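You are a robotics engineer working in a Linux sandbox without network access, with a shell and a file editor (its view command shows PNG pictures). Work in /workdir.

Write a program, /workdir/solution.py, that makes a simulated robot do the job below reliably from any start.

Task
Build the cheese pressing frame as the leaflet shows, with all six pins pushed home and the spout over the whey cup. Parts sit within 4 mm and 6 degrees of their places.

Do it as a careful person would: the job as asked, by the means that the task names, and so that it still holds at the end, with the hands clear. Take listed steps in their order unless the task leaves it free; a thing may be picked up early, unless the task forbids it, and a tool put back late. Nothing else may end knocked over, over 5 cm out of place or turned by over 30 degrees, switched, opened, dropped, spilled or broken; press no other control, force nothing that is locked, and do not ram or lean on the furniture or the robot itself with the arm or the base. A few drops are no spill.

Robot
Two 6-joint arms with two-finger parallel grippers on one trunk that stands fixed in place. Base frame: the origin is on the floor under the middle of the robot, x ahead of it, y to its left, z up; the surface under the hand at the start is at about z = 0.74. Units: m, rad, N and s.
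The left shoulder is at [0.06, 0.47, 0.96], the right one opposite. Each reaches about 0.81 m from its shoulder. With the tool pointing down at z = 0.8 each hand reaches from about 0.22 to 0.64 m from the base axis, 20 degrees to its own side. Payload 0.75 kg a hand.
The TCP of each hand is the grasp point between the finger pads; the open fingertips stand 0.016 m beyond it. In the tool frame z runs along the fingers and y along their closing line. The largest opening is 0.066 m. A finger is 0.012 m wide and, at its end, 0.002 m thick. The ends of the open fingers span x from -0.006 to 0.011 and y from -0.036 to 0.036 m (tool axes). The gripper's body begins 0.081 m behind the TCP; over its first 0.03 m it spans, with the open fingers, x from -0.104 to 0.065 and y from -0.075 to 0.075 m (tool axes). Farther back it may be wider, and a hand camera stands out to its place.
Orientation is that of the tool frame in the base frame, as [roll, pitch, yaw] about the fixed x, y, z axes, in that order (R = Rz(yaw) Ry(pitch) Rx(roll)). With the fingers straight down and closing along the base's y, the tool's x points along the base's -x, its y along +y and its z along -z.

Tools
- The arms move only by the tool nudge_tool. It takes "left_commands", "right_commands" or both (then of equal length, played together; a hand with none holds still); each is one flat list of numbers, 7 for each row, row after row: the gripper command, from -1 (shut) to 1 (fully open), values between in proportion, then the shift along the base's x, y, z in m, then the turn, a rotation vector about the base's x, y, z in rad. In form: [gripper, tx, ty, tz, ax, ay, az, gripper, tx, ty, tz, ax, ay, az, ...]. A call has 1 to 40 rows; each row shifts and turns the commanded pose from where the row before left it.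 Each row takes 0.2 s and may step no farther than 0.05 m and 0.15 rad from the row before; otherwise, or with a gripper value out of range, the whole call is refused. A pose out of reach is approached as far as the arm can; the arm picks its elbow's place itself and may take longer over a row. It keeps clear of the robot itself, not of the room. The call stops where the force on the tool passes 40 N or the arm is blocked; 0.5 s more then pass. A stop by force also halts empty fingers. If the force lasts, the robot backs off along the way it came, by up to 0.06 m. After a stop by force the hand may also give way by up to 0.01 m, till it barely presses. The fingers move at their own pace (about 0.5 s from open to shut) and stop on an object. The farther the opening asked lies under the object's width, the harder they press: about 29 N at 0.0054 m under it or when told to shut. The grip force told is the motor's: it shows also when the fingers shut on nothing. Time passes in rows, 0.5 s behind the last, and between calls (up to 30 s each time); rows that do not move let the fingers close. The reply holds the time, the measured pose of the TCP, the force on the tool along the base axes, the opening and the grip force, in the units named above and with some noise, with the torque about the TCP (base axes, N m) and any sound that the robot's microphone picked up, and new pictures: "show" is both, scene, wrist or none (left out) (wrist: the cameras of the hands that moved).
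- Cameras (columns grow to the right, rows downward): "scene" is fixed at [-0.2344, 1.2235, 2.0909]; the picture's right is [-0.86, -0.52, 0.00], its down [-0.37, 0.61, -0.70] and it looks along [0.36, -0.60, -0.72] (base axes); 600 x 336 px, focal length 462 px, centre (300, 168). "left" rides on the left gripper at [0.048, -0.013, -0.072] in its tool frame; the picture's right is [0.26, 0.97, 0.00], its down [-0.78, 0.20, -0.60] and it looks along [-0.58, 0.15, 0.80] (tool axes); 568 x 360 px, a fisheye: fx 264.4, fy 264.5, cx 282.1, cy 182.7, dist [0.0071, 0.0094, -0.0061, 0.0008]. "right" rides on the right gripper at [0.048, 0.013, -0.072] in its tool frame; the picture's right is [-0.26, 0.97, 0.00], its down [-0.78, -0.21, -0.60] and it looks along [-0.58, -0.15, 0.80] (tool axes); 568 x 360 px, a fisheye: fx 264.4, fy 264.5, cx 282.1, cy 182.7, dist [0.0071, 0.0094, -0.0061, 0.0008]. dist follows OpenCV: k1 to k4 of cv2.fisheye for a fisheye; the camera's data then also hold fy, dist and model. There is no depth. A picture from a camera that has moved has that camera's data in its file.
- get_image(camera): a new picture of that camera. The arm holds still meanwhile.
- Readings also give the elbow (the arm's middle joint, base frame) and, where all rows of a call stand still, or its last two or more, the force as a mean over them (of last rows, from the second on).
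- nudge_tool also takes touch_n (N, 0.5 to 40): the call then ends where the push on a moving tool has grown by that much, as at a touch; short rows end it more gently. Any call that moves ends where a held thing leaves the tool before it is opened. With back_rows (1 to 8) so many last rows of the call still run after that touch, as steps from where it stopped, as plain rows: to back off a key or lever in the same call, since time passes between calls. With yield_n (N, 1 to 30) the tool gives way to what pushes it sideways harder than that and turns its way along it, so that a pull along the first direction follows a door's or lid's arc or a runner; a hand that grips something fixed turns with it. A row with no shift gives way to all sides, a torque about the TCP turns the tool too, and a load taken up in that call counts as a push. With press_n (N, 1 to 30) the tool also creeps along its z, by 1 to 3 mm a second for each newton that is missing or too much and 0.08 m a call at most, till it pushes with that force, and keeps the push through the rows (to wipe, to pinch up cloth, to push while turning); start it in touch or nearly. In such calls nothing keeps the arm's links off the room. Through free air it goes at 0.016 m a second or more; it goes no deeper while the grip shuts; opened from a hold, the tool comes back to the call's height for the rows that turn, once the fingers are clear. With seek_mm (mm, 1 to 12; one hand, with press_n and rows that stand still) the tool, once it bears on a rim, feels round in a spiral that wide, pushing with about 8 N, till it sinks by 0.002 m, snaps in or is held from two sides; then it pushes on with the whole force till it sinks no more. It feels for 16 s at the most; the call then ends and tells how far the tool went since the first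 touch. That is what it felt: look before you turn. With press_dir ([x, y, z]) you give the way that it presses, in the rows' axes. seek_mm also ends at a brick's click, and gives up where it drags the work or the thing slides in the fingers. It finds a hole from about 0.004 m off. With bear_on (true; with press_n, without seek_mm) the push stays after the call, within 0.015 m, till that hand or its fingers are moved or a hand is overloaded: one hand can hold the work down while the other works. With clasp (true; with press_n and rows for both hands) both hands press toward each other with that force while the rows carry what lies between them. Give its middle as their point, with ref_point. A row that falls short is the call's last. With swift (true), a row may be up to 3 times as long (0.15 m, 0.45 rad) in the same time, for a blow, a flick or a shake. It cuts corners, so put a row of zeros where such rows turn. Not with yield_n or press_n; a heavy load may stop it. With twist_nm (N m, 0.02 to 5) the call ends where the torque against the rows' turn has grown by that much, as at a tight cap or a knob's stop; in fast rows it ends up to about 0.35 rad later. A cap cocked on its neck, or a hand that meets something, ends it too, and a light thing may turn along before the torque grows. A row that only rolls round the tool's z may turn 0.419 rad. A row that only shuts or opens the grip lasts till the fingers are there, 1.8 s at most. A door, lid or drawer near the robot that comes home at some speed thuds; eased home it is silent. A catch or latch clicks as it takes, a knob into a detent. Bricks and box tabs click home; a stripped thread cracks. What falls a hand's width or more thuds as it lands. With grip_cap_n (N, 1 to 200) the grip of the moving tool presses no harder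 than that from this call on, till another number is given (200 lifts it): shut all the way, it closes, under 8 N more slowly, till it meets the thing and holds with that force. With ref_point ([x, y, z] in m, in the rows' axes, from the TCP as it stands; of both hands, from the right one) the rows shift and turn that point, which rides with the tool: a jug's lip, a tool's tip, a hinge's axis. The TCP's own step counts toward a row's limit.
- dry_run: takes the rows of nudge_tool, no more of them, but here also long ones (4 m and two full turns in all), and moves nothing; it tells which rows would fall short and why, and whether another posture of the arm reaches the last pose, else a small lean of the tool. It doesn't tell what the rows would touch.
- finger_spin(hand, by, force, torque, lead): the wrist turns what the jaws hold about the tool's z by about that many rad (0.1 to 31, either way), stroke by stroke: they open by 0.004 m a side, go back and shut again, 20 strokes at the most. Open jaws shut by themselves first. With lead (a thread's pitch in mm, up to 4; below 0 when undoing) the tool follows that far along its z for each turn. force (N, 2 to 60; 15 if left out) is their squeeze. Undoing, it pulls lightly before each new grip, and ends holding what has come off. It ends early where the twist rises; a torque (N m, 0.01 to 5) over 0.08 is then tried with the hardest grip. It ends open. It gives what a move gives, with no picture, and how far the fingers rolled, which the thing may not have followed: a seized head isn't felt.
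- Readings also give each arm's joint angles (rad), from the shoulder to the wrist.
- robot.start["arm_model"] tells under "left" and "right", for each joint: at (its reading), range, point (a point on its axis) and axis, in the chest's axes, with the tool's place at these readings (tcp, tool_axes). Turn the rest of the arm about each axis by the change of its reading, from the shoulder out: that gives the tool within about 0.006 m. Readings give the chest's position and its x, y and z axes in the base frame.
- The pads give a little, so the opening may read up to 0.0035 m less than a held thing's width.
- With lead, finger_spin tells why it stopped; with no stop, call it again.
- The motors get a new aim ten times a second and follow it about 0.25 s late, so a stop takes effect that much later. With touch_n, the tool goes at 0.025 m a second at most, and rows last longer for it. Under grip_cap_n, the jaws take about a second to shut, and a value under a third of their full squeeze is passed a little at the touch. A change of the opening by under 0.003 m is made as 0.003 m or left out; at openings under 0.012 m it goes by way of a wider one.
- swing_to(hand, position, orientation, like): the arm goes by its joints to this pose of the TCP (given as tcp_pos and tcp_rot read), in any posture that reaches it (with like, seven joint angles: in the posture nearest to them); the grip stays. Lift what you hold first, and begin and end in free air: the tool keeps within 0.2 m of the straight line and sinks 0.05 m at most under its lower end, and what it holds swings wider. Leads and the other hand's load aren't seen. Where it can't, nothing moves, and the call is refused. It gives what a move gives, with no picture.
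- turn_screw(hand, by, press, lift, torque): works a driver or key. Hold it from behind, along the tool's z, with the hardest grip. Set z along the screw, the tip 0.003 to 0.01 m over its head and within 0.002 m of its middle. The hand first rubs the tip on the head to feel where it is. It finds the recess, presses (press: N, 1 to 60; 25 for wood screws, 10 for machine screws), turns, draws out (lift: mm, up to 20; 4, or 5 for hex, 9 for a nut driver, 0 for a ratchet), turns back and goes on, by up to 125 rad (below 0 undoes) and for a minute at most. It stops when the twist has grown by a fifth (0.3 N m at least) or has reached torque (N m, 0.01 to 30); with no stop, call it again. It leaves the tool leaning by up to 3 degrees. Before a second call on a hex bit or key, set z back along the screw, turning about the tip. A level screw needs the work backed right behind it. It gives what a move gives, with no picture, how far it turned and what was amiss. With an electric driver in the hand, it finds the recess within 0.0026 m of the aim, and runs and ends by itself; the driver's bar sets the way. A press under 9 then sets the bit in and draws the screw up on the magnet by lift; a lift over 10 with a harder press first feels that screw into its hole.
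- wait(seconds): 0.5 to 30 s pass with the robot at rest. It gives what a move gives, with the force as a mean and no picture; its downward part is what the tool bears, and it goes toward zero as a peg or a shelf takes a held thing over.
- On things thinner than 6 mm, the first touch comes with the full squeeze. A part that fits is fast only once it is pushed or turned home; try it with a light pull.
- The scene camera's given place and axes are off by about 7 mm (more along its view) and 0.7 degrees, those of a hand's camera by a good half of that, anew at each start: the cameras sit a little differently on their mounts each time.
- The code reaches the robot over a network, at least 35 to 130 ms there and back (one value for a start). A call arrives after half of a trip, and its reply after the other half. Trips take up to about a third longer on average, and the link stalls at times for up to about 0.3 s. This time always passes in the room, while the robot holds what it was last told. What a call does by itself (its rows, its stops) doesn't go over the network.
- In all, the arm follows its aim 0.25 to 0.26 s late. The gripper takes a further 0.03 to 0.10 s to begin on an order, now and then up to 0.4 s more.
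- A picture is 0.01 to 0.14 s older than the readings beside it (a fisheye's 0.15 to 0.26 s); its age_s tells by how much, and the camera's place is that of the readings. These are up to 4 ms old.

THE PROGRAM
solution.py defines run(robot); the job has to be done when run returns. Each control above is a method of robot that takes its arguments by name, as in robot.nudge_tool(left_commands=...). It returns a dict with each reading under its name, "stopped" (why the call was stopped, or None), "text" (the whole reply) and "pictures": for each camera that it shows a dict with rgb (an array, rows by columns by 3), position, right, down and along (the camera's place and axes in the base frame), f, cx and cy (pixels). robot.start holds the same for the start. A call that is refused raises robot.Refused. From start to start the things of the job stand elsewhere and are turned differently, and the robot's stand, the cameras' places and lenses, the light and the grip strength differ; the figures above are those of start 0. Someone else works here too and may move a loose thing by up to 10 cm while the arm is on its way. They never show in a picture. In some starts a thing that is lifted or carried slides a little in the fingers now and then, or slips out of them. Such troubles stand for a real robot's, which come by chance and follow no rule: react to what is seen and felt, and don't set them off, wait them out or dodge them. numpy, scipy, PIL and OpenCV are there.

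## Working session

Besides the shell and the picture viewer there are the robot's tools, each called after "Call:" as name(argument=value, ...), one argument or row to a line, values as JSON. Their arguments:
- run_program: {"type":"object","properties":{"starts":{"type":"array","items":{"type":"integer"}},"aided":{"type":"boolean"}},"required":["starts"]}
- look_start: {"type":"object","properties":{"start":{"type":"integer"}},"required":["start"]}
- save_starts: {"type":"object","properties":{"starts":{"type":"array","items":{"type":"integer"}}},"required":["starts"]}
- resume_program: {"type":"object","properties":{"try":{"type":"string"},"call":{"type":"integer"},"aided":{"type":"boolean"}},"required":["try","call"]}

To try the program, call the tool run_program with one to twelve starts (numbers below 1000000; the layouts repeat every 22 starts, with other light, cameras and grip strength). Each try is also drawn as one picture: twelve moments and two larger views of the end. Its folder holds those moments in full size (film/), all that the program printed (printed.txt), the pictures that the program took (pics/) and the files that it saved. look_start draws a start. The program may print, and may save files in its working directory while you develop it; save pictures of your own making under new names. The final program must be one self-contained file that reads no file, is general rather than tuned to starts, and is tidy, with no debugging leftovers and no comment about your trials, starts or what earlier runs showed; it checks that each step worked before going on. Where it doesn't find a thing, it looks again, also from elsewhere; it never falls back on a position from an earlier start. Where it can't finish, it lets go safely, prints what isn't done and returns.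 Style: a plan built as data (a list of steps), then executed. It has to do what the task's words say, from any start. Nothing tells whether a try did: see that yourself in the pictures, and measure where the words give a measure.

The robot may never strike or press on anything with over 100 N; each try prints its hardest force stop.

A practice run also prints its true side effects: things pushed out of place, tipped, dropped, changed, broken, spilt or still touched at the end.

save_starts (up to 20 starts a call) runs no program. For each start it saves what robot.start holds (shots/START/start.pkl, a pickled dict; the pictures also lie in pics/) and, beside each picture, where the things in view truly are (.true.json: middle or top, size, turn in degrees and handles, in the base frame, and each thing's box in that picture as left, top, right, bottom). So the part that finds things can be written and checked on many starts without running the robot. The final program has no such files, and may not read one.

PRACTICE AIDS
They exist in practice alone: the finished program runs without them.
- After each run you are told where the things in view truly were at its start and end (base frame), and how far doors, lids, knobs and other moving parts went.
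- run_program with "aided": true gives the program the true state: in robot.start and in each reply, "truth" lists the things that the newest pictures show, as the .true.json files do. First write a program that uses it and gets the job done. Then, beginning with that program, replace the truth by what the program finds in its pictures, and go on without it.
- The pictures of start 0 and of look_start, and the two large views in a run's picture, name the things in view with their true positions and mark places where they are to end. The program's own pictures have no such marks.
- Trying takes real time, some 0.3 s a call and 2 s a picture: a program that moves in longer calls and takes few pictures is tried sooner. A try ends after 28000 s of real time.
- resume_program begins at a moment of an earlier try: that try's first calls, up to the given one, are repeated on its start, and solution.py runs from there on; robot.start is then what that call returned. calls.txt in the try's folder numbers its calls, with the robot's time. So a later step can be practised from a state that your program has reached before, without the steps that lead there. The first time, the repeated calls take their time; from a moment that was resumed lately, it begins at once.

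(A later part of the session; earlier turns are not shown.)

```bash
cd /workdir; cp solution.py /tmp/final_082.py; cp -r src /tmp/src_082; ls runs/082_start220 runs/082_start207; ls runs/082_start220/pics | wc -l; ls runs/082_start220/pics | tail; ls runs/082_start207/pics | wc -l; cat src/k_planner.py
```

```text
runs/082_start207:
calls.txt
film
film.png
pics
printed.txt
solution.py

runs/082_start220:
calls.txt
film
film.png
pics
printed.txt
solution.py
154
296_right.json
296_right.png
299_right.json
299_right.png
306_right.json
306_right.png
309_right.json
309_right.png
315_right.json
315_right.png
1252


# ---------------------------------------------------------------- choosing arms, grips, spots and viewpoints

@dataclass
class Berth:
    """Where a part is taken or left: its pose there, the way out, how far that runs in its mates, and the mates."""
    pose: np.ndarray
    way: np.ndarray = field(default_factory=EZ.copy)
    depth: float = 0.0
    mates: tuple = ()


@dataclass
class Hold:
    """How an arm serves a berth: the grip, the symmetry that the part is turned by, and the opening of the jaws."""
    cost: float
    side: str
    grip: Grip
    symmetry: np.ndarray
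    gap: float


@dataclass
class Move:
    """The next move of a part: the hold that picks it up, and the spot for it if it cannot go straight to its seat."""
    cost: float
    thing: Thing
    pick: Hold
    spot: Berth = None


BACK_OFF = 60 * MM      # the open hand comes and goes this far along its fingers
STAND_OFF = 25 * MM     # a part is brought this near to its mates by a free route
RELAY_COST = 1.6        # of setting a part down and taking it anew; an easy hold costs nothing
POOR = 4.5
NO_MOVE = Move(np.inf, None, None)
EYE = np.array([48, 0, -72]) * MM   # the camera, in the tool's frame
SPOUT = np.array([-76, 0, 28]) * MM
KNOB_END = np.array([-21.5, 0, -2]) * MM
SAG = frame([0, 0, -0.5 * MM], ry(-2.5 * DEG))      # of a pin in its hole, under the weight of its knob
FRONT = unit(np.array([-1, 0, 0.6]))


@functools.cache
def usable_grips(kind):
    """The grips in which the part stays clear of the palm. Those that hide its leading end or its spout from the camera cost more."""
    palm, grips = hand_skin()[0][~hand_skin()[1].any(1)], []
    for grip in GRIPS[kind][0]:
        if SHAPES[kind].distance(carry(grip.tool, palm)).min() > 5 * MM:
            end = carry(inverse(grip.tool), {"pin": (0.04, 0, 0), "dish": SPOUT}.get(kind, (0, 0, 0)))
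            hidden = end[0] > EYE[0] and kind not in ("lever", "guide bar") or kind == "dish" and abs(end[1]) < 0.05
            grips.append(replace(grip, cost=grip.cost + 0.5 * hidden))
    return grips


def stations(tools, berth):
    """Tool poses on the way of the open hand to the part, and on the way of the part out of the berth."""
    backs, outs = np.array([0, 0.2, 0.5, 1]) * BACK_OFF, np.linspace(0, berth.depth + STAND_OFF, 4)[1:]
    poses = np.repeat(tools[:, None], len(backs) + len(outs), 1)
    poses[:, :len(backs), :3, 3] -= backs[:, None] * tools[:, None, :3, 2]
    poses[:, len(backs):, :3, 3] += outs[:, None] * berth.way
    return poses, len(backs)


def strains(limb, tools):
    joints = limb.chain.solve(tools).reshape(tools.shape[:-2] + (6,))
    return limb.chain.strain(joints - limb.offsets), joints


def right_way_up(kind, pose):
    """The symmetries that leave a part, as it lies, with that side up for which its grips are made."""
    ups = (pose @ GRIPS[kind][1])[:, 2, :3] @ (EZ if abs(pose[2, 2]) > 0.5 else -EY - EX * (kind in ROLLED))
    return GRIPS[kind][1][ups > ups.max() - 0.02]


def opening_for(width, spare=8 * MM):
    return np.clip(width + spare, 13 * MM, MAX_GAP)


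def holds(scene, kind, berth, grips, taking):
    """The best hold for each of these grips that can serve the berth."""
    if not grips:
        return {}
    symmetries = GRIPS[kind][1] if berth.mates else right_way_up(kind, berth.pose)
    in_part = np.array([grip.tool for grip in grips])
    which, turned = (grid.ravel() for grid in np.indices((len(grips), len(symmetries))))
    poses, opened = stations(berth.pose @ symmetries[turned] @ in_part[which], berth)
    strain, joints = strains(scene.limb, poses)
    cost = strain.max(1)
    if kind == "pin" and not berth.mates:
        cost += 2 * np.abs((berth.pose @ symmetries[turned])[:, 2, 1])
    keep = np.flatnonzero(cost < 2.5)
    if not len(keep):
        return {}
    if berth.mates:
        cost += 2 * strain[:, [0, -1]].max(1)
    which, turned, joints, cost = which[keep], turned[keep], joints[keep], cost[keep]
    widths = np.array([grips[k].width for k in which])
    # A part may be let go just above the table.
    sunk = 6 * MM if scene.belief.held(scene.side) and not (taking or berth.mates) else 0.8 * MM

    def crowding(rows, gaps):
        table, rest = (room.reshape(rows.shape[:2]).min(1) for room in scene.room(rows.reshape(-1, 6), np.repeat(gaps, rows.shape[1])))
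        return np.where((table > -sunk) & (rest > -1.2 * MM), 1.2 * np.clip(1 - rest / (8 * MM), 0, 2) ** 2, np.inf)

    cost = cost + crowding(joints[:, opened:], widths) / 2
    best = {}
    for spare, extra in ((20 * MM, 0.0), (11 * MM, 0.3), (6 * MM, 0.9)) if taking else ((8 * MM, 0.0),):
        gaps = opening_for(widths, spare)
        total = cost + crowding(joints[:, :opened], gaps) + extra
        for k in np.flatnonzero(np.isfinite(total)):
            grip = grips[which[k]]
            if grip not in best or total[k] < best[grip].cost:
                best[grip] = Hold(total[k], scene.side, grip, symmetries[turned[k]], gaps[k])
    return best


def free_spots(belief, thing, count):
    """Random poses in which the part would lie on the bare table clear of all others, and the room round each."""
    table, kind = belief.table, thing.lie
    free = table.top.copy()
    for body in table.fixtures + [Body(other.shape, other.pose) for other in belief.things
                                  if other is not thing and not other.lost and not other.holder]:
        rows, columns = table.cells(carry(body.pose, body.shape.skeleton))
        cv2.fillConvexPoly(free, cv2.convexHull(np.column_stack([columns, rows]).astype(np.int32)), 0)
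    room = cv2.distanceTransform(free, cv2.DIST_L2, 5) * table.CELL
    cells = table.grid[(room > 20 * MM) & (table.grid[..., 0] < 0.7)]
    poses = np.tile(np.eye(4), (count, 1, 1))
    poses[:, :3, :3], poses[:, :3, 3] = rz(belief.rng.uniform(-np.pi, np.pi, count)), cells[belief.rng.integers(len(cells), size=count)]
    poses = poses @ kind.resting
    room = room[table.cells(part_skin(kind.name)[:60] @ poses[:, :3, :3].transpose(0, 2, 1) + poses[:, None, :3, 3])].min(1)
    return poses[room > 11 * MM], room[room > 11 * MM]


def reach_costs(belief, kind, poses, others):
    """For each pose on the table a lower bound on the cost of serving it, with the holds at the move's other end."""
    best = np.full(len(poses), np.inf)
    for side, other in others.items():
        grips = sorted(other, key=lambda grip: grip.cost + other[grip].cost)[:40]
        if grips:
            limb = belief.limbs[side]
            near = np.flatnonzero(np.linalg.norm((poses[:, :3, 3] - limb.chain.shoulder)[:, :2], axis=1) < 0.72)
            in_part = right_way_up(kind, poses[0])[::1 + (kind not in ("pin", "guide bar")), None] @ np.array([grip.tool for grip in grips])
            costs = strains(limb, poses[near, None, None] @ in_part)[0] + [grip.cost + other[grip].cost for grip in grips]
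            best[near] = np.minimum(best[near], costs.min((1, 2), initial=np.inf))
    return best


def cost_of(move):
    return move.cost


def steadying_grips():
    """The grips that sit squarely on the lever and keep the hand to the right of the plunger."""
    return [grip for grip in usable_grips("lever")
            if abs(grip.tool[2, 1]) < 0.01 and carry(grip.tool, hand_skin()[0])[:, 1].max() < -5 * MM]


def easiest(served):
    """The best of the holds of both arms, or None."""
    return min((hold for side in served for hold in served[side].values()), key=lambda hold: hold.grip.cost + hold.cost, default=None)


def cheapest(first, second):
    """The cost of the best pair of holds with the same arm and grip, and the first of that pair."""
    pairs = [(grip.cost + hold.cost + second[side][grip].cost, hold)
             for side in first for grip, hold in first[side].items() if grip in second.get(side, ())]
    return min(pairs, key=lambda pair: pair[0], default=(np.inf, None))


class Planner:
    """Works out moves for one part. Things may be thought away, and ghosts (pairs of a side and a body) there once it is fitted."""

    def __init__(self, belief, thing, without=(), ghosts=(), berth=None):
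        self.belief, self.thing, self.kind, self.berth = belief, thing, thing.kind, berth or Berth(thing.pose)
        self.scenes = {side: Scene(belief, side, (thing, *without), True, [body for whose, body in ghosts if whose == side])
                       for side in SIDES if belief.held(side) in (None, thing)}
        self.now = Planner(belief, thing, without, (), berth) if ghosts else self
        self.grips = [grip for grip in usable_grips(self.kind) if abs((thing.lie.resting @ grip.tool)[2, 1]) < 0.5]

    def serve(self, berth, taking, among=None):
        return {side: holds(scene, self.kind, berth, list(among.get(side, ())) if among else self.grips, taking)
                for side, scene in self.scenes.items()}

    def picks(self):
        if self.thing.holder:
            grip = replace(self.thing.grip, tool=inverse(self.thing.pose), cost=0.0)
            return {self.thing.holder: {grip: Hold(0.0, self.thing.holder, grip, np.eye(4), grip.width)}}
        served = self.serve(self.berth, True)
        for miss in self.thing.misses:
            for grip, hold in served.get(miss.side, {}).items():
                hold.cost += 0.3 * (grip.width == miss.grip.width) + 0.4 * (grip is miss.grip)
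        return served

    def ease(self):
        """The cost of the easiest pick."""
        hold = easiest(self.picks)
        return hold.grip.cost + hold.cost if hold else np.inf

    def fittings(self, seat):
        """The holds that can bring the part into a seat. There are none while a loose thing lies in its way."""
        scene = next(iter(self.scenes.values()))
        swept = carry(seat.pose, part_skin(self.kind)) + np.linspace(0, seat.depth + STAND_OFF, 8)[:, None, None] * seat.way
        if scene.distances(swept, [body for thing, body in scene.things.items() if thing not in seat.mates]).min() < 1.5 * MM:
            return {}
        grips = {side: self.grips + list(self.picks.get(side, ())) * bool(self.thing.holder) for side in SIDES}
        return self.serve(seat, False, {side: [grip for grip in grips[side] if not grip.makeshift] for side in SIDES})

    def direct(self, fittings):
        cost, pick = cheapest(self.picks, fittings)
        return Move(cost, self.thing, pick)

    def relay(self, fittings=None, dislike=lambda places: 0):
        """The best move to a spot on the table, from which the part can then be fitted (if fittings are given)."""
        best = NO_MOVE
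        for enough in (RELAY_COST + 1.5, POOR, POOR + 1):
            best = self.better_relay(best, fittings, dislike)
            if best.cost < enough:
                break
        return best

    def pass_on(self, side):
        """A move that at least brings the part well into the reach of an arm, or nearer to it."""
        def beyond(places):
            return np.maximum(np.linalg.norm((places - self.belief.limbs[side].chain.shoulder)[..., :2], axis=-1) - 0.63, 0)

        now = beyond(carry(self.belief.pose(self.thing) @ inverse(self.thing.lie.resting), np.zeros(3)))
        move = self.relay(None, lambda places: np.where(beyond(places) > max(now - 0.015, 0), np.inf, 25 * beyond(places)))
        return replace(move, cost=move.cost + 2 * RELAY_COST)

    def better_relay(self, best, fittings, dislike):
        """Draws a new set of spots, and tries the most promising ones."""
        poses, room = free_spots(self.belief, self.thing, 12000)
        within, picks = np.ones(len(poses), bool), self.now.picks
        for served in filter(None, (picks, fittings)):
            shoulders = np.reshape([self.belief.limbs[side].chain.shoulder[:2] for side in served if served[side]], (-1, 2))
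            within &= (np.linalg.norm(poses[:, None, :2, 3] - shoulders, axis=2) < 0.7).any(1)
        plain = RELAY_COST + 0.6 * np.clip(1 - room / (45 * MM), 0, 1) ** 2 + dislike(poses[:, :3, 3])
        within = np.flatnonzero(within & (plain < best.cost))[:900]
        if not len(within):
            return best
        poses, plain = poses[within], plain[within]
        bounds = plain + reach_costs(self.belief, self.kind, poses, picks)
        if fittings:
            bounds += reach_costs(self.belief, self.kind, poses, fittings)
        for tried, k in enumerate(np.argsort(bounds)[:40]):
            if bounds[k] + 0.03 * tried >= best.cost:
                break
            spot = Berth(poses[k])
            cost, pick = cheapest(picks, self.now.serve(spot, False, picks))
            if fittings and np.isfinite(cost):
                cost += cheapest(self.serve(spot, True, fittings), fittings)[0]
            if cost + plain[k] < best.cost:
                best = Move(cost + plain[k], self.thing, pick, spot)
        return best


def prod(belief, pin, end, seat, run):
    """The arm and tool pose with which the shut fingertips best meet the end of a pin, coming some way along its axis."""
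    tilt, swing, flip = (grid.ravel() * DEG for grid in np.meshgrid([15, 22, 30, 38, 46, 55], [-30, -15, 0, 15, 30], [0, 180]))
    tools = np.tile(np.eye(4), (len(tilt), 1, 1))
    tools[:, :3, :3] = rz(swing) @ ry(-tilt) @ DOWN @ rz(flip)
    corners = np.column_stack([np.where(flip, 8.1, -1.6), 0 * flip, 0 * flip + 16]) * MM
    tools[:, :3, 3] = end - np.einsum("nij,nj->ni", tools[:, :3, :3], corners)
    poses = np.array([[tool, shifted(tool, run * seat.way), backed(shifted(tool, 10 * MM * seat.way), 40 * MM)] for tool in tools])
    best = (np.inf, None, None)
    for side in SIDES:
        if not belief.held(side):
            strain, joints = strains(belief.limbs[side], poses)
            room = np.minimum(*Scene(belief, side, (pin,), True).room(joints.reshape(-1, 6), 0.0)).reshape(strain.shape).min(1)
            cost = (strain.max(1) + np.where(room > 0, 1.2 * np.clip(1 - room / (8 * MM), 0, 1) ** 2, np.inf) + np.abs(tilt - 30 * DEG)
                    + np.abs(swing) + 0.3 * np.linalg.norm(joints[:, 0] - belief.limbs[side].joints, axis=1))
            if cost.min() < best[0]:
                best = cost.min(), side, tools[cost.argmin()]
    return best[1:]


def viewpoints(belief, side, target, distance, within, tried, axis):
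    """Joint angles, best first, from which the camera sees a point clear of the fingers, from within some degrees of an axis."""
    limb, scene = belief.limbs[side], Scene(belief, side)
    sight = unit(limb.mount[:3, :3] @ [0, -0.36, 1])
    yaw, pitch, roll, far = (grid.ravel() for grid in np.meshgrid(
        np.arange(-180, 180, 15) * DEG, np.arange(-70, 51, 10) * DEG, np.array([-20, 0, 20]) * DEG, [0.85, 1, 1.2]))
    tools = np.tile(np.eye(4), (len(yaw), 1, 1))
    tools[:, :3, :3] = rz(yaw) @ ry(pitch) @ rx(roll) @ DOWN
    rays = tools[:, :3, :3] @ sight
    eyes = target - rays * distance * far[:, None]
    tools[:, :3, 3] = eyes - tools[:, :3, :3] @ limb.mount[:3, 3]
    strain, joints = strains(limb, tools)
    cost = (strain + 0.2 * np.linalg.norm(joints - limb.joints, axis=1) + 1.5 * np.abs(np.log(far)) + 0.5 * np.abs(roll)
            + 4 * np.maximum(np.arccos(np.clip(-rays @ axis, -1, 1)) - within * DEG, 0))
    for eye in tried:
        cost += 2 * np.exp(-np.linalg.norm(eyes - eye, axis=1) / (0.35 * distance))
    order = np.argsort(cost)[:200]
    order = order[np.isfinite(cost[order])]
    if not len(order):
        return []
    room = np.minimum(*scene.room(joints[order], MAX_GAP, scene.load()))
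    cost = np.where(room > 15 * MM, cost[order], np.inf)
    for body in list(scene.things.values()) + scene.fixtures + scene.other:
        into = inverse(body.pose)
        if body.shape.distance(carry(into, [target]))[0] > 12 * MM:
            cost += 2 * body.shape.hides(carry(into, target), carry(into, eyes[order]), 4 * MM)
    return [joints[order[k]] for k in np.argsort(cost)[:4] if np.isfinite(cost[k])]
```

View /workdir/runs/082_start220/film.png

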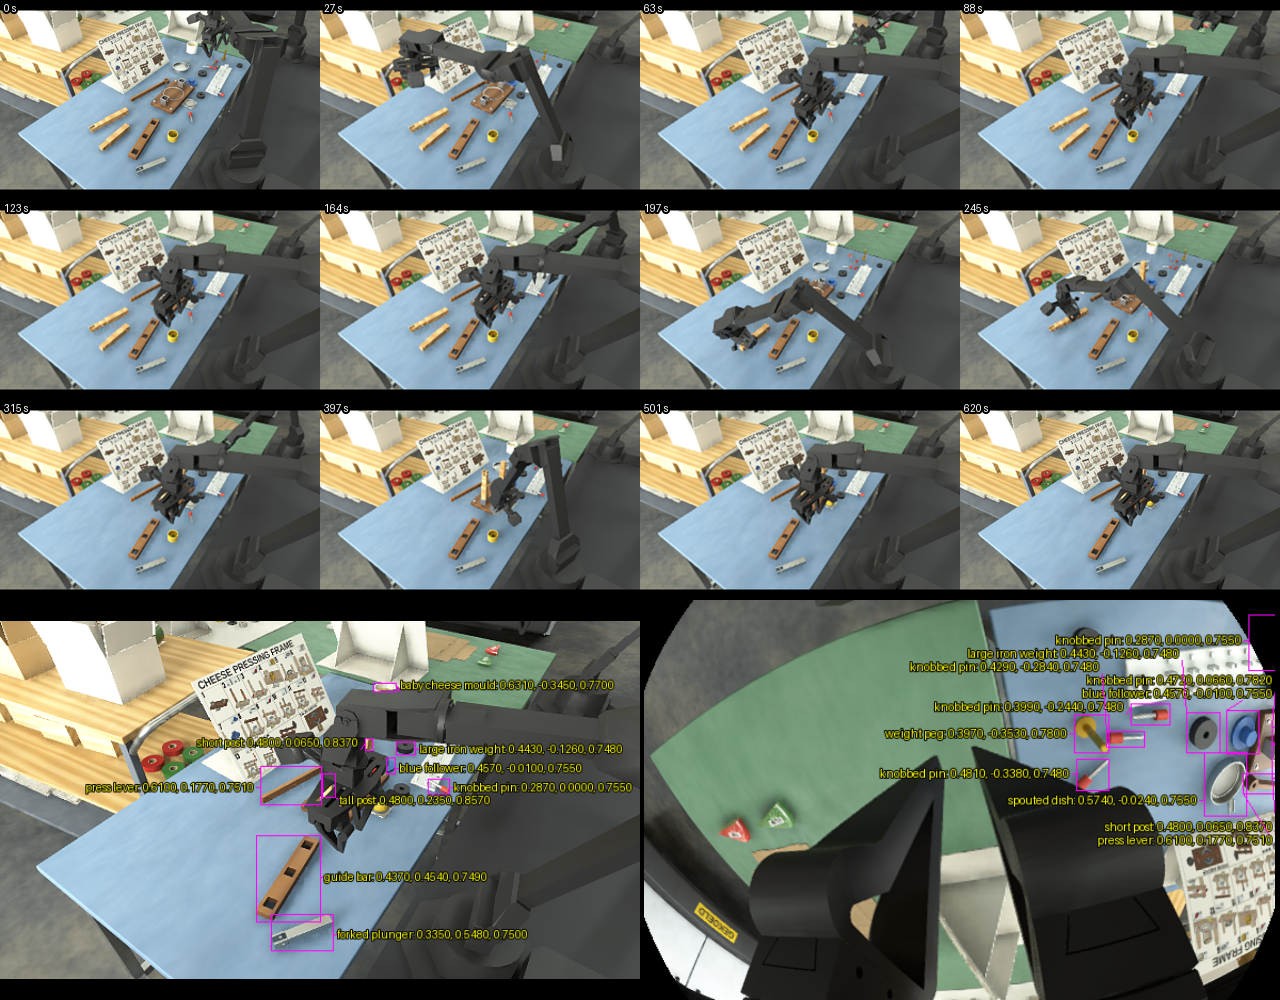

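View /workdir/runs/082_start207/film.png

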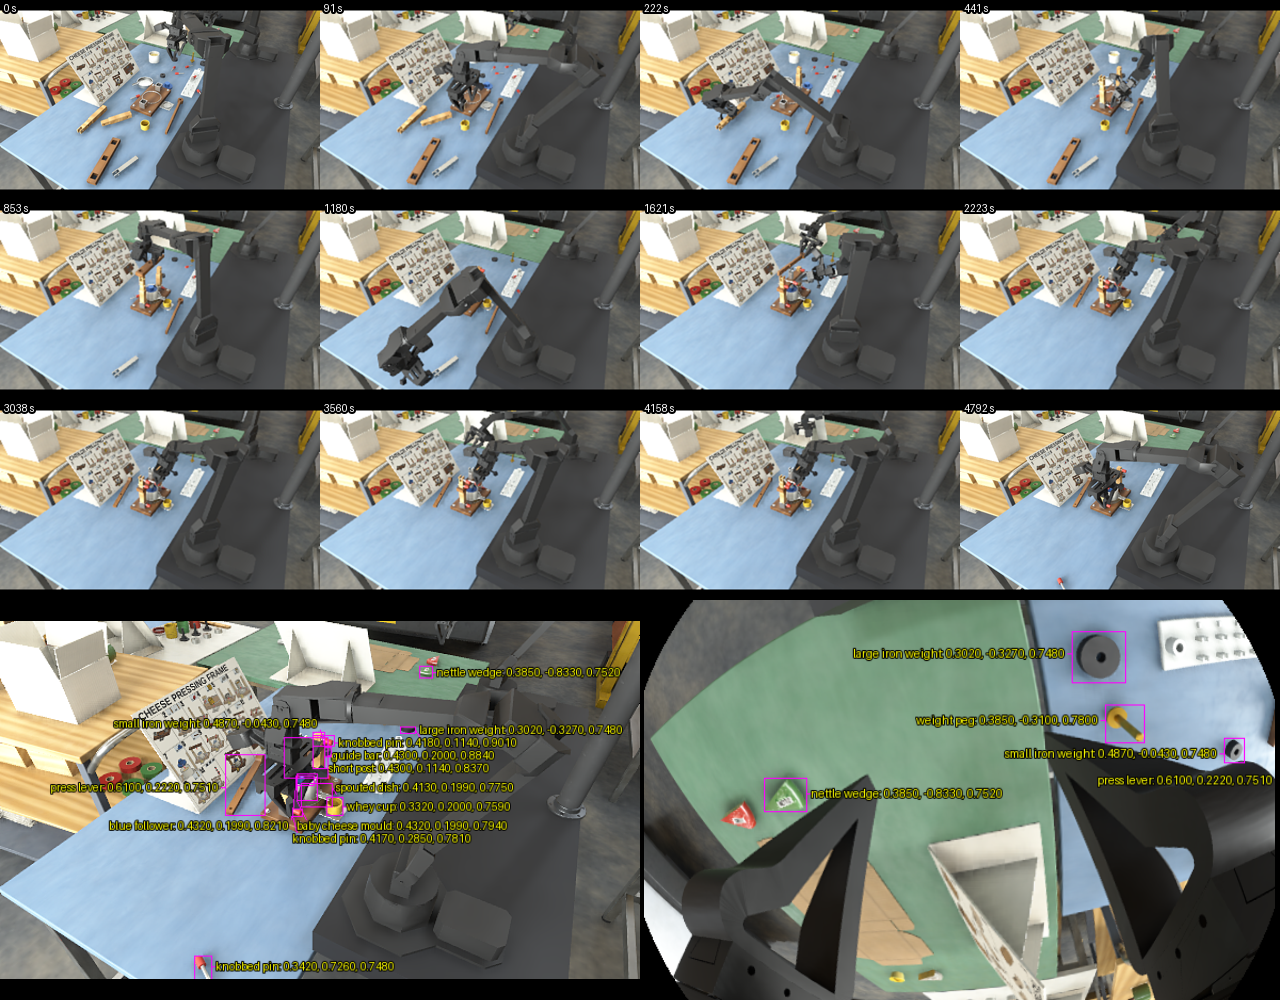

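```bash
cd /workdir; cat > /tmp/sh.py <<'E'
import sys,glob,cv2,numpy as np
run,a,b,st,out=sys.argv[1],int(sys.argv[2]),int(sys.argv[3]),int(sys.argv[4]),sys.argv[5]; sc=float(sys.argv[6]) if len(sys.argv)>6 else .5
F=sorted(glob.glob(f'runs/{run}/pics/*.png'),key=lambda f:int(f.split('/')[-1].split('_')[0]))
F=[f for f in F if a<=int(f.split('/')[-1].split('_')[0])<=b][::st]
ims=[]
for f in F:
    im=cv2.resize(cv2.imread(f)[::-1,::-1],None,fx=sc,fy=sc,interpolation=cv2.INTER_AREA); im=np.ascontiguousarray(cv2.resize(im,(int(568*sc),int(360*sc))))
    cv2.putText(im,f.split('/')[-1][:-4],(3,14),0,.5,(0,255,255),1); ims.append(im)
c=int(1420/(568*sc)); ims+= [ims[0]*0]*(-len(ims)%c)
cv2.imwrite(out,np.vstack([np.hstack(ims[i:i+c]) for i in range(0,len(ims),c)])); print(len(F))
E
python /tmp/sh.py 082_start220 285 320 1 v/a.png 0.8; ls runs/082_start207/pics | sed 's/_.*//' | sort -n | uniq | awk 'NR%25==0' | tr '\n' ' '; grep -n "get_image" runs/082_start207/calls.txt | awk 'NR%25==0' | tr '\n' ';'; cat src/i_grips.py; cat src/j_scene.py | sed -n 1,110p
```

```text
7
067 205 322 436 536 710 824 954 1064 1174 1238 1304 1366 1433 1496 1560 1625 1689 1752 1819 1883 1940 2005 2070 56:56 156.4 s get_image;176:176 358.5 s get_image;291:291 579.8 s get_image;392:392 765.1 s get_image;490:490 926.2 s get_image;658:658 1205.6 s get_image;773:773 1394.9 s get_image;901:901 1590.1 s get_image;1005:1005 1836.9 s get_image;1113:1113 2019.6 s get_image;1175:1175 2203.6 s get_image;1239:1239 2385.7 s get_image;1300:1300 2574.3 s get_image;1365:1365 2759.5 s get_image;1427:1427 2939.0 s get_image;1490:1490 3126.1 s get_image;1554:1554 3315.2 s get_image;1617:1617 3494.8 s get_image;1679:1679 3658.8 s get_image;1745:1745 3855.5 s get_image;1808:1808 4037.8 s get_image;1872:1872 4220.4 s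 get_image;1929:1929 4398.7 s get_image;2000:2000 4598.2 s get_image;

# ---------------------------------------------------------------- grips

@dataclass(eq=False)
class Grip:
    """A way to hold a part. A makeshift one is only good for setting the part down elsewhere."""
    tool: np.ndarray        # the tool's pose in the part's frame
    pad: np.ndarray         # where the pads touch, in the tool's frame
    width: float
    cost: float
    makeshift: bool = False


def grips_at(point, closing, down, width, below, tilts, cost=0.0, skew=0, makeshift=False):
    """Grips on a point (mm) with the fingertips reaching so far below it, for tilts about the closing line.

    The tilts are given with their costs; a positive one leans the fingers toward closing x down.
    Each comes twice: with the camera on the leading side and on the trailing side.
    """
    closing, down = np.array(closing, float), np.array(down, float)
    skewing = turn(np.cross(closing, down) * skew * DEG)
    for (tilt, extra), sign in itertools.product(tilts.items(), (1, -1)):
        z = skewing @ turn(closing * tilt * DEG) @ down
        y = skewing @ closing * sign
        sunk = below - (width / 2 + 8) * abs(np.sin(skew * DEG))
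        pad = np.array([3.2, 0, 16 - (sunk - 5 * abs(np.sin(tilt * DEG))) / np.cos(tilt * DEG)]) * MM
        rotation = np.column_stack([np.cross(y, z), y, z])
        yield Grip(frame(np.array(point) * MM - rotation @ pad, rotation), pad, width * MM, cost + extra,
                   makeshift or skew != 0)


def either_way(tilts):
    return {sign * tilt: cost for tilt, cost in tilts.items() for sign in (1, -1)}


LEANS = {0: 0.0, 12: 0.0, 22: 0.05, 30: 0.15, 37: 0.35, 43: 0.7, 50: 1.3}
STRETCHES = {40: 1.2, 44: 1.3, 47: 1.4, 50: 1.5, 54: 1.7}


def stick_grips(heights, width):
    """For the posts and the plunger, which lie on one of their sides and are fitted upright."""
    below, tilts = width / 2 - 2.5, either_way({0: 0.5, 12: 0.3, 22: 0.05, 30: 0.0, 37: 0.2, 43: 0.6})
    for closing, down in (EX, EY), (EY, EX):
        for height, cost in heights.items():
            yield from grips_at((0, 0, height), closing, down, width, below, tilts, cost)
        for skew in (-22, -14, 14, 22):
            yield from grips_at((0, 0, min(heights)), closing, down, width, below, either_way({0: 0, 20: 0}), abs(skew) / 15, skew)


def beam_grips(places, width, height, makeshift=False):
    below = height / 2 - 2.2
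    for y, cost in places.items():
        yield from grips_at((0, y, height / 2), EX, -EZ, width, below, either_way(LEANS), cost, makeshift=makeshift)
        for skew in (-24, -16, -9, 9, 16, 24):
            yield from grips_at((0, y, height / 2), EX, -EZ, width, below, either_way({0: 0, 22: 0}), cost + abs(skew) / 10, skew)


def lever_grips():
    """Only grips between the forks can fit the lever. Those on its round eye leave the hand free to lean toward its shoulder."""
    yield from beam_grips({38: 0.0, 30: 0.1, 46: 0.1}, 10.8, 20.6)
    yield from beam_grips({-28: 0.1, -50: 0.0, -75: 0.2, -105: 0.6}, 10.8, 20.6, True)
    for closing in rz(np.array([-40, -20, 20]) * DEG)[:, :, 0]:
        yield from grips_at((0, -150.2, 10.3), closing, -EZ, 32, 8.1, either_way({22: 0.1, 37: 0.35, 50: 0.8}), 1.2, makeshift=True)


def wall_grips(angles, radius, z, below):
    for outward in rz(angles * DEG)[:, :, 0]:
        yield from grips_at(radius * outward + z * EZ, outward, -EZ, 3.7, below, either_way(LEANS))


def skewed_grips(angles, radius, z, below, skews):
    """Grips on the near wall of a vessel that stands too far off for any other."""
    for outward, skew in itertools.product(rz(angles * DEG)[:, :, 0], skews):
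        tilts = either_way({43: 0.7, 50: 1.0, 57: 1.4})
        yield from grips_at(radius * outward + z * EZ, outward, -EZ, 3.7, below, tilts, abs(skew) / 12, skew)


def round_grips(z, width, below, highest):
    """Grips across a round part. To stretch for a far one, the very fingertips take it higher up."""
    yield from grips_at((0, 0, z), EX, -EZ, width, below, LEANS)
    yield from grips_at((0, 0, highest), EX, -EZ, width, min(below, 7), STRETCHES)


def peg_grips():
    """The peg stands on its stub, unless it has toppled. If it then points away from the arm, it has to be turned round first."""
    yield from round_grips(48, 10.4, 12, 62)
    yield from grips_at((0, 0, 52), EX, EY, 10.4, 7, {-40: 1.3, -30: 1.3, -18: 1.6, 0: 2})
    yield from grips_at((0, 0, 60), EX, EY, 10.4, 6, {9: 0.3, 22: 0.3, 34: 0.4, 44: 0.8}, makeshift=True)
    for skew in (-24, -14, 14, 24):
        yield from grips_at((0, 0, 45), EX, EY, 10.4, 8.5, {-20: 0, 0: 0, 20: 0}, abs(skew) / 15, skew)


def pin_grips():
    tilts = either_way({0: 0.5, 12: 0.4, 22: 0.15, 30: 0.0, 37: 0.2})
    yield from grips_at((-13, 0, 0), EY, -EZ, 15.8, 5.8, tilts)
    yield from grips_at((-13, 0, 0), EY, -EZ, 15.8, 3.8, tilts, 0.6)
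    for tilt, cost in either_way({0: 0.4, 15: 0.5, 30: 0.8}).items():
        yield from grips_at((-10.8, 0, 5.8), EX, -EZ, 21.6, 2 + 4 * abs(np.sin(tilt * DEG)), {tilt: cost}, 1.2, makeshift=True)
        for x in (8, 18):
            yield from grips_at((x, 0, 0), EY, -EZ, 6, 3, {tilt: cost}, x / 20, makeshift=True)


def spins(axis, count):
    return np.array([frame(rotation=rotation) for rotation in turns(axis, np.arange(count) * 2 * np.pi / count)])


# For each part its grips, and the turns that leave it the same.
GRIPS = {kind: (list(grips), symmetries) for kind, (grips, symmetries) in {
    "tall post": (stick_grips({85: 0.0, 102: 0.1}, 25.8), spins(2, 2)),
    "short post": (stick_grips({75: 0.0, 98: 0.2}, 25.8), spins(2, 2)),
    "plunger": (stick_grips({70: 0.3, 84: 0.0, 108: 0.2}, 19.0), spins(2, 2)),
    "guide bar": (beam_grips({0: 0.0, 22: 0.1, -22: 0.1, 45: 0.4, -45: 0.4}, 37.8, 17.6), spins(2, 2)),
    "lever": (lever_grips(), spins(2, 1)),
    "dish": ([*wall_grips(np.arange(-150, 151, 15), 48.2, 14.5, 5), *skewed_grips(np.arange(-150, 151, 30), 48.2, 12.5, 8, (-16, 16))],
             spins(2, 1)),
    "mould": ([*wall_grips(np.zeros(1), 36.2, 52.5, 7.5), *skewed_grips(np.zeros(1), 36.2, 52.5, 10.5, (-24, -12, 12, 24))], spins(2, 24)),
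    "cup": (round_grips(20, 43.4, 10, 24), spins(2, 24)),
    "follower": (round_grips(20, 31.4, 9.5, 23), spins(2, 24)),
    "peg": (peg_grips(), spins(2, 24)),
    "large weight": (round_grips(8, 54, 5.7, 10), spins(2, 24)),
    "middling weight": (round_grips(8, 44, 5.7, 10), spins(2, 24)),
    "small weight": (round_grips(8, 34, 5.7, 10), spins(2, 24)),
    "pin": (pin_grips(), spins(0, 36)),
}.items()}
MAX_GAP = 66 * MM


# ---------------------------------------------------------------- collisions and routes

def skin(shape, spacing):
    """Points about the spacing apart on the surface of a shape, its corners among them."""
    low, high = shape.bounds
    points = np.random.default_rng(0).uniform(low - 2 * MM, high + 2 * MM, (20000, 3))
    for _ in range(2):
        depth = shape.distance(points)
        slope = np.column_stack([shape.distance(points + 1e-5 * axis) - depth for axis in np.eye(3)])
        points = points - unit(slope) * depth[:, None]
    points = np.vstack([shape.skeleton, points[np.abs(shape.distance(points)) < 0.3 * MM]])
    chosen, apart = [], np.full(len(points), np.inf)
    while apart.max() > 0.75 * spacing:
        chosen.append(np.argmax(apart))
        apart = np.minimum(apart, np.linalg.norm(points - points[chosen[-1]], axis=1))
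    return points[chosen]


@functools.cache
def part_skin(kind):
    return skin(SHAPES[kind], 12 * MM)


@functools.cache
def hand_skin():
    """Points on the hand with its fingers shut, the way each one moves as they open, and the room each one needs."""
    tips = [(x, sign * y, 16) for x in (-1.6, 3.2, 8.1) for y in (0.01, 2.5) for sign in (1, -1)]
    fine, coarse, palm = skin(finger_shape(0.001), 6 * MM), skin(finger_shape(0.001), 13 * MM), skin(PALM, 22 * MM)
    fingers = np.vstack([fine[fine[:, 2] > -0.012], coarse[coarse[:, 2] <= -0.012]])
    fingers[:, 1] -= 0.5 * MM * np.sign(fingers[:, 1])
    fingers = np.vstack([np.array(tips) * MM, fingers])
    points = np.vstack([fingers, palm])
    opening = np.concatenate([np.sign(fingers[:, 1]) / 2, np.zeros(len(palm))])[:, None] * EY
    return points, opening, np.interp(-points[:, 2], [-0.012, 0.04, 0.08, 0.2], np.array([0.8, 3, 6, 12]) * MM)


def arm_bodies(belief, side):
    """One arm and its hand, as obstacles."""
    limb = belief.limbs[side]
    _, elbow, wrist = limb.chain.links(limb.joints + limb.offsets)
    links = Shape(20)
    links.tube(limb.chain.shoulder / MM, elbow[0] / MM, 60)
    links.tube(elbow[0] / MM, wrist[0] / MM, 48)
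    return [Body(links, np.eye(4))] + belief.hand_bodies(side)


class Scene:
    """The obstacles for one arm, as the belief has them now. Alone, it counts on the other arm making way if that can."""

    FAR = 30 * MM

    def __init__(self, belief, side, without=(), alone=False, ghosts=()):
        self.belief, self.side, self.limb = belief, side, belief.limbs[side]
        self.things = {thing: Body(thing.shape, belief.pose(thing)) for thing in belief.things
                       if not thing.lost and thing.holder != side and thing not in without}
        self.fixtures = [*belief.table.fixtures, *belief.table.beyond, *ghosts, Body(SHAPES["robot"], frame(self.limb.chain.shoulder))]
        self.other = [] if alone and belief.held(other_side(side)) in (None, *without) else arm_bodies(belief, other_side(side))

    def distances(self, points, bodies):
        """For rows of points the distance of each to the nearest body, if that is near."""
        flat = np.ascontiguousarray(points.reshape(-1, 3).T)
        best, low, high = np.full(flat.shape[1], 1.0), flat.min(1), flat.max(1)
        for body in bodies:
            middle = carry(body.pose, body.shape.ball[0])
            half = np.abs(body.pose[:3, :3]) @ (body.shape.bounds[1] - body.shape.ball[0]) + 2.5 * self.FAR
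            if (middle + half > low).all() and (middle - half < high).all():
                near = np.flatnonzero((np.abs(flat - middle[:, None]) < half[:, None]).all(0))
                own = body.pose[:3, :3].T @ (flat[:, near] - body.pose[:3, 3:])
                best[near] = np.minimum(best[near], body.shape.distance(own.T))
        return best.reshape(points.shape[:-1])

    def room(self, joints, gap, load=None):
        """The room to spare, up to FAR, at true joint angles: from the table, and from everything else.

        The load is a kind of part and its pose in the tool's frame.
        """
        tools, elbows, wrists = self.limb.chain.links(joints)
        points, opening, needs = hand_skin()
        hand = points + opening * np.reshape(gap, (-1, 1, 1))
        hand = hand @ tools[:, :3, :3].transpose(0, 2, 1) + tools[:, None, :3, 3]
        fore = wrists[:, None] + np.linspace(0, 1, 8)[:, None] * (elbows - wrists)[:, None]
        bodies = list(self.things.values())
        points, needs = np.concatenate([hand, fore], 1), np.concatenate([needs, np.full(8, 55 * MM)])
        table = (points[..., 2] - TABLE - needs).min(1)
        rest = (self.distances(points, bodies + self.fixtures) - needs).min(1)
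        if self.other:
            rest = np.minimum(rest, (self.distances(points[:, ::-2], self.other) - needs[::-2]).min(1) - 15 * MM)
        if load:
            poses = tools @ load[1]
            points = part_skin(load[0]) @ poses[:, :3, :3].transpose(0, 2, 1) + poses[:, None, :3, 3]
            rest = np.minimum(rest, self.distances(points, bodies + self.fixtures + self.other).min(1))
            table = np.minimum(table, points[..., 2].min(1) - TABLE)
        return np.minimum(table, self.FAR), np.minimum(rest, self.FAR)

    def load(self):
        held = self.belief.held(self.side)
        return held and (held.kind, held.pose)

    def way_out(self, gap):
        """The pose to which the hand gets most freely by a short straight move, or None. Half of the ways lie between the jaws."""
        tool = self.limb.tool()
        ways = self.belief.rng.normal(0.6 * (EZ - tool[:3, 2]), 1, (160, 3))
        ways[::2] -= np.outer(ways[::2] @ tool[:3, 1], tool[:3, 1])
        poses = np.array([[shifted(tool, length * MM * way) for length in (5, 12, 22, 35, 50)] for way in unit(ways)])
        strain, joints = strains(self.limb, poses)
        room = np.minimum(*self.room(joints.reshape(-1, 6), gap, self.load())).reshape(strain.shape)
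        merit = np.where(np.isfinite(strain[:, 1:]).all(1), room.clip(max=3 * MM).sum(1) + 0.2 * room[:, -1], -np.inf)
        return poses[merit.argmax(), -1] if np.isfinite(merit.max()) else None
```

View /workdir/v/a.png

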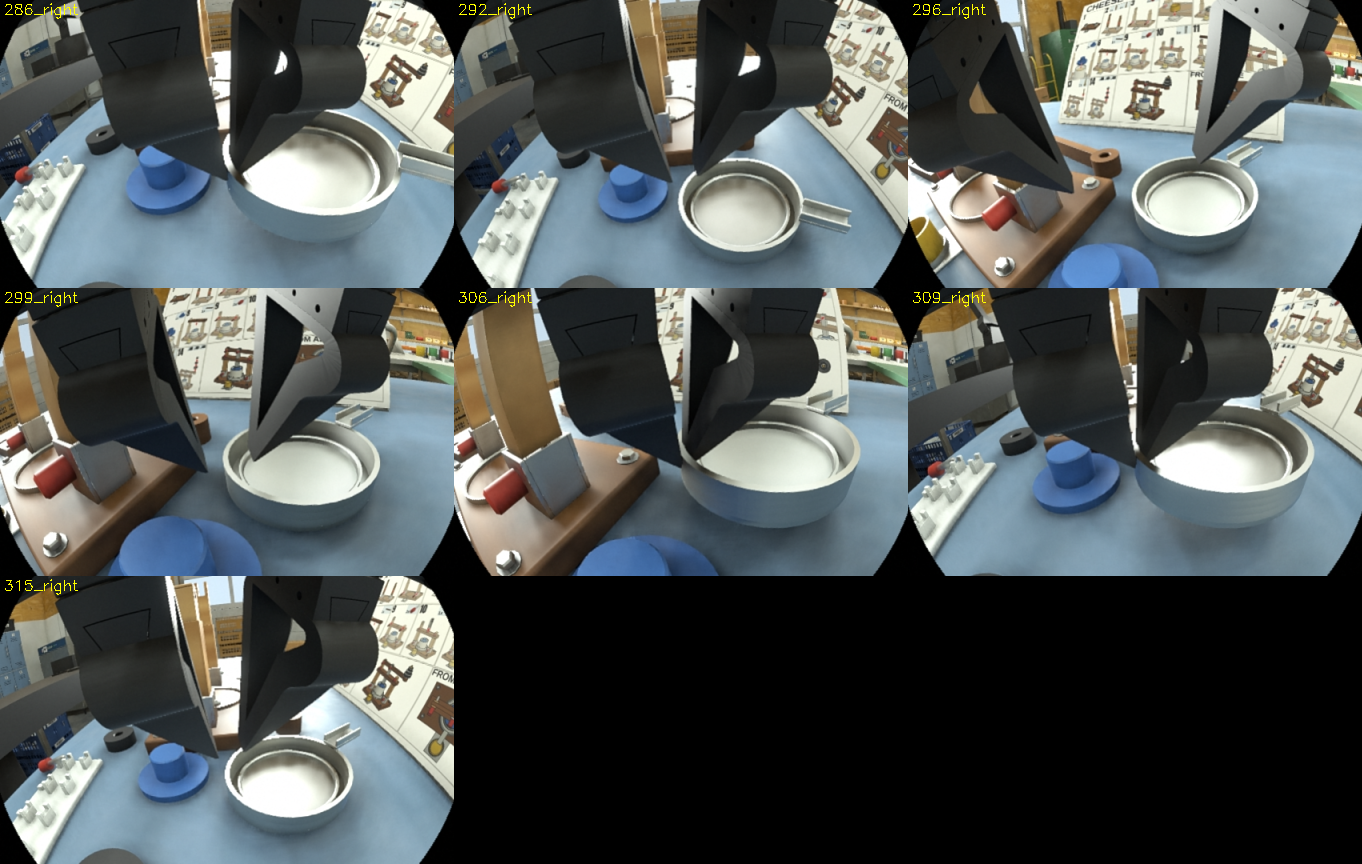

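Call:
save_starts(
  starts=[220],
)

```text
shots/220: start.pkl, pics/000_scene.true.json, pics/000_right.true.json, pics/000_left.true.json
```

```bash
cd /workdir; cat runs/067_start66/printed.txt | cut -c1-400; grep -n "dish\|STEP" runs/067_start66/trace.txt | grep "STEP dish\|next_move dish\|take dish\|put dish\|STEP mould" | cut -c1-160; python /tmp/sh.py 082_start207 1000 1190 2 v/a.png 0.5; sed -n 1,62p src/f_arm.py
```

```text
tall post: the tall post is not where it was
dish: the left arm was stopped: stopped in row 4 (left hand): the held thing left the tool; the commanded pose is now the measured one
calls 1072 pics 240 real 2090 s, in calls 1893 s; shortpost@54 tallpost@86 tallpost@90 rightsock@128 leftsocke@163 cup@200 dish@236 dish@257 dish@278 dish@301 dish@319 dish@355 mould@395 mould@418 follower@450 guidebar@481 rightbarp@531 leftbarpi@570 leftbarpi@596 plunger@647 lever@679 lever@702 pivotpin@749 pivotpin@774 pivotpin@797 plungerpi@841 peg@875 largeweig@909 middlingw@944 smallweig@977 
234:236 ==== STEP dish call 236
235:236 next_move dish -> move dish 7.1 via [55.5 -4.2 74. ] 
236:236 take dish right c0.0+0.1 w4 gap24 z[ 36 -10 -93] x[ 90 -24  37] at[ 5 49 25]
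248:249 put dish [55.5 -4.2 74. ]
257:257 ==== STEP dish call 257
258:257 next_move dish -> move large weight 9.4 via [ 35.5 -40.5  74. ] 
281:278 ==== STEP dish call 278
282:278 next_move dish -> move dish 6.8 via [ 44.4 -11.3  74. ] 
283:278 take dish right c0.1+0.1 w4 gap24 z[ 26 -26 -93] x[-66  66 -37] at[33 35 27]
297:292 put dish [ 44.4 -11.3  74. ]
306:301 ==== STEP dish call 301
307:301 next_move dish -> move dish 2.9 via [57.1 61.9 74. ] 
308:301 take dish left c0.0+0.3 w4 gap24 z[ 16  58 -80] x[-21 -77 -60] at[ 45 -18  27]
321:317 put dish [57.1 61.9 74. ]
328:319 ==== STEP dish call 319
331:330 next_move dish -> move dish 3.3 via [56.  49.5 74. ] 
332:330 take dish left c0.2+0.7 w4 gap24 z[-25  43 -87] x[-43  75  50] at[-37 -32  24]
345:345 put dish [56.  49.5 74. ]
354:355 ==== STEP dish call 355
355:355 next_move dish -> move dish 0.9 
356:355 take dish left c0.0+0.0 w4 gap24 z[   0    0 -100] x[  0 100   0] at[48 -3 26]
399:395 ==== STEP mould call 395
422:418 ==== STEP mould call 418
27


# ---------------------------------------------------------------- the arms

class Chain:
    """Kinematics of one arm."""

    LOW = np.array([-1.9, -1.2, 0.44, -2.9, 0.13, -2.93])
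    HIGH = np.array([1.9, 1.212, 2.85, 2.9, 2.12, 2.93])
    EASE = np.array([0.3, 0.16, 0.49, 0.4, 0.54, 0.25])
    UPPER, FORE, HAND = np.array([0.0595, 0, 0.3]), 0.3, 0.1998
    CRANK = np.arctan2(UPPER[0], UPPER[2])

    def __init__(self, side, chest):
        self.sign = 1 if side == "right" else -1
        self.shoulder = np.array([0.06, -0.47 * self.sign, 0]) + chest

    def links(self, joints):
        """Tool poses, elbows and wrists for rows of joint angles."""
        q = np.atleast_2d(joints)
        upper = rz(self.sign * q[:, 0]) @ ry(q[:, 1])
        fore = upper @ ry(q[:, 2])
        elbow = self.shoulder + upper @ self.UPPER
        wrist = elbow + fore[:, :, 2] * self.FORE
        poses = np.tile(np.eye(4), (len(q), 1, 1))
        poses[:, :3, :3] = fore @ rz(self.sign * q[:, 3]) @ ry(q[:, 4]) @ rz(self.sign * q[:, 5])
        poses[:, :3, 3] = wrist + poses[:, :3, 2] * self.HAND
        return poses, elbow, wrist

    def pose(self, joints):
        return self.links(joints)[0][0]

    def jacobian(self, joints):
        poses = self.links(joints + np.vstack([np.zeros(6), 1e-6 * np.eye(6)]))[0]
        return np.array([step_to(poses[0], pose) for pose in poses[1:]]).T / 1e-6

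    def solve(self, poses):
        """Joint angles for tool poses, with the elbow up and the wrist bent forward. Out of reach, the arm is straight."""
        poses = np.reshape(poses, (-1, 4, 4))
        wrist = poses[:, :3, 3] - poses[:, :3, 2] * self.HAND - self.shoulder
        span, upper = np.linalg.norm(wrist, axis=1), np.linalg.norm(self.UPPER)
        bend = np.arccos(np.clip((span ** 2 - upper ** 2 - self.FORE ** 2) / (2 * upper * self.FORE), -1, 1))
        swing = np.arctan2(wrist[:, 1], wrist[:, 0])
        lean = (np.arctan2(np.hypot(wrist[:, 0], wrist[:, 1]), wrist[:, 2])
                - np.arctan2(self.FORE * np.sin(bend), upper + self.FORE * np.cos(bend)))
        m = (rz(swing) @ ry(lean + bend)).transpose(0, 2, 1) @ poses[:, :3, :3]
        return np.column_stack([self.sign * swing, lean - self.CRANK, bend + self.CRANK,
                                self.sign * np.arctan2(m[:, 1, 2], m[:, 0, 2]), np.arccos(np.clip(m[:, 2, 2], -1, 1)),
                                self.sign * np.arctan2(m[:, 2, 1], -m[:, 2, 0])])

    def strain(self, joints, margin=0.0):
        """A cost that grows toward the joints' limits, a straight elbow and a straight wrist; infinite beyond them."""
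        room = np.minimum(joints - self.LOW, self.HIGH - joints) + margin * self.EASE / self.EASE[1]
        return np.where((room > 0).all(-1), (np.clip(1 - room / self.EASE, 0, 1) ** 2).sum(-1), np.inf)

    def near(self, pose, joints):
        """The joint angles for a pose that is close to that of the given ones."""
        scale = np.array([1, 1, 1, 0.15, 0.15, 0.15])
        for _ in range(4):
            jacobian, miss = self.jacobian(joints) * scale[:, None], step_to(self.pose(joints), pose) * scale
            joints = joints + np.linalg.solve(jacobian.T @ jacobian + 1e-4 * np.eye(6), jacobian.T @ miss)
        return joints
```

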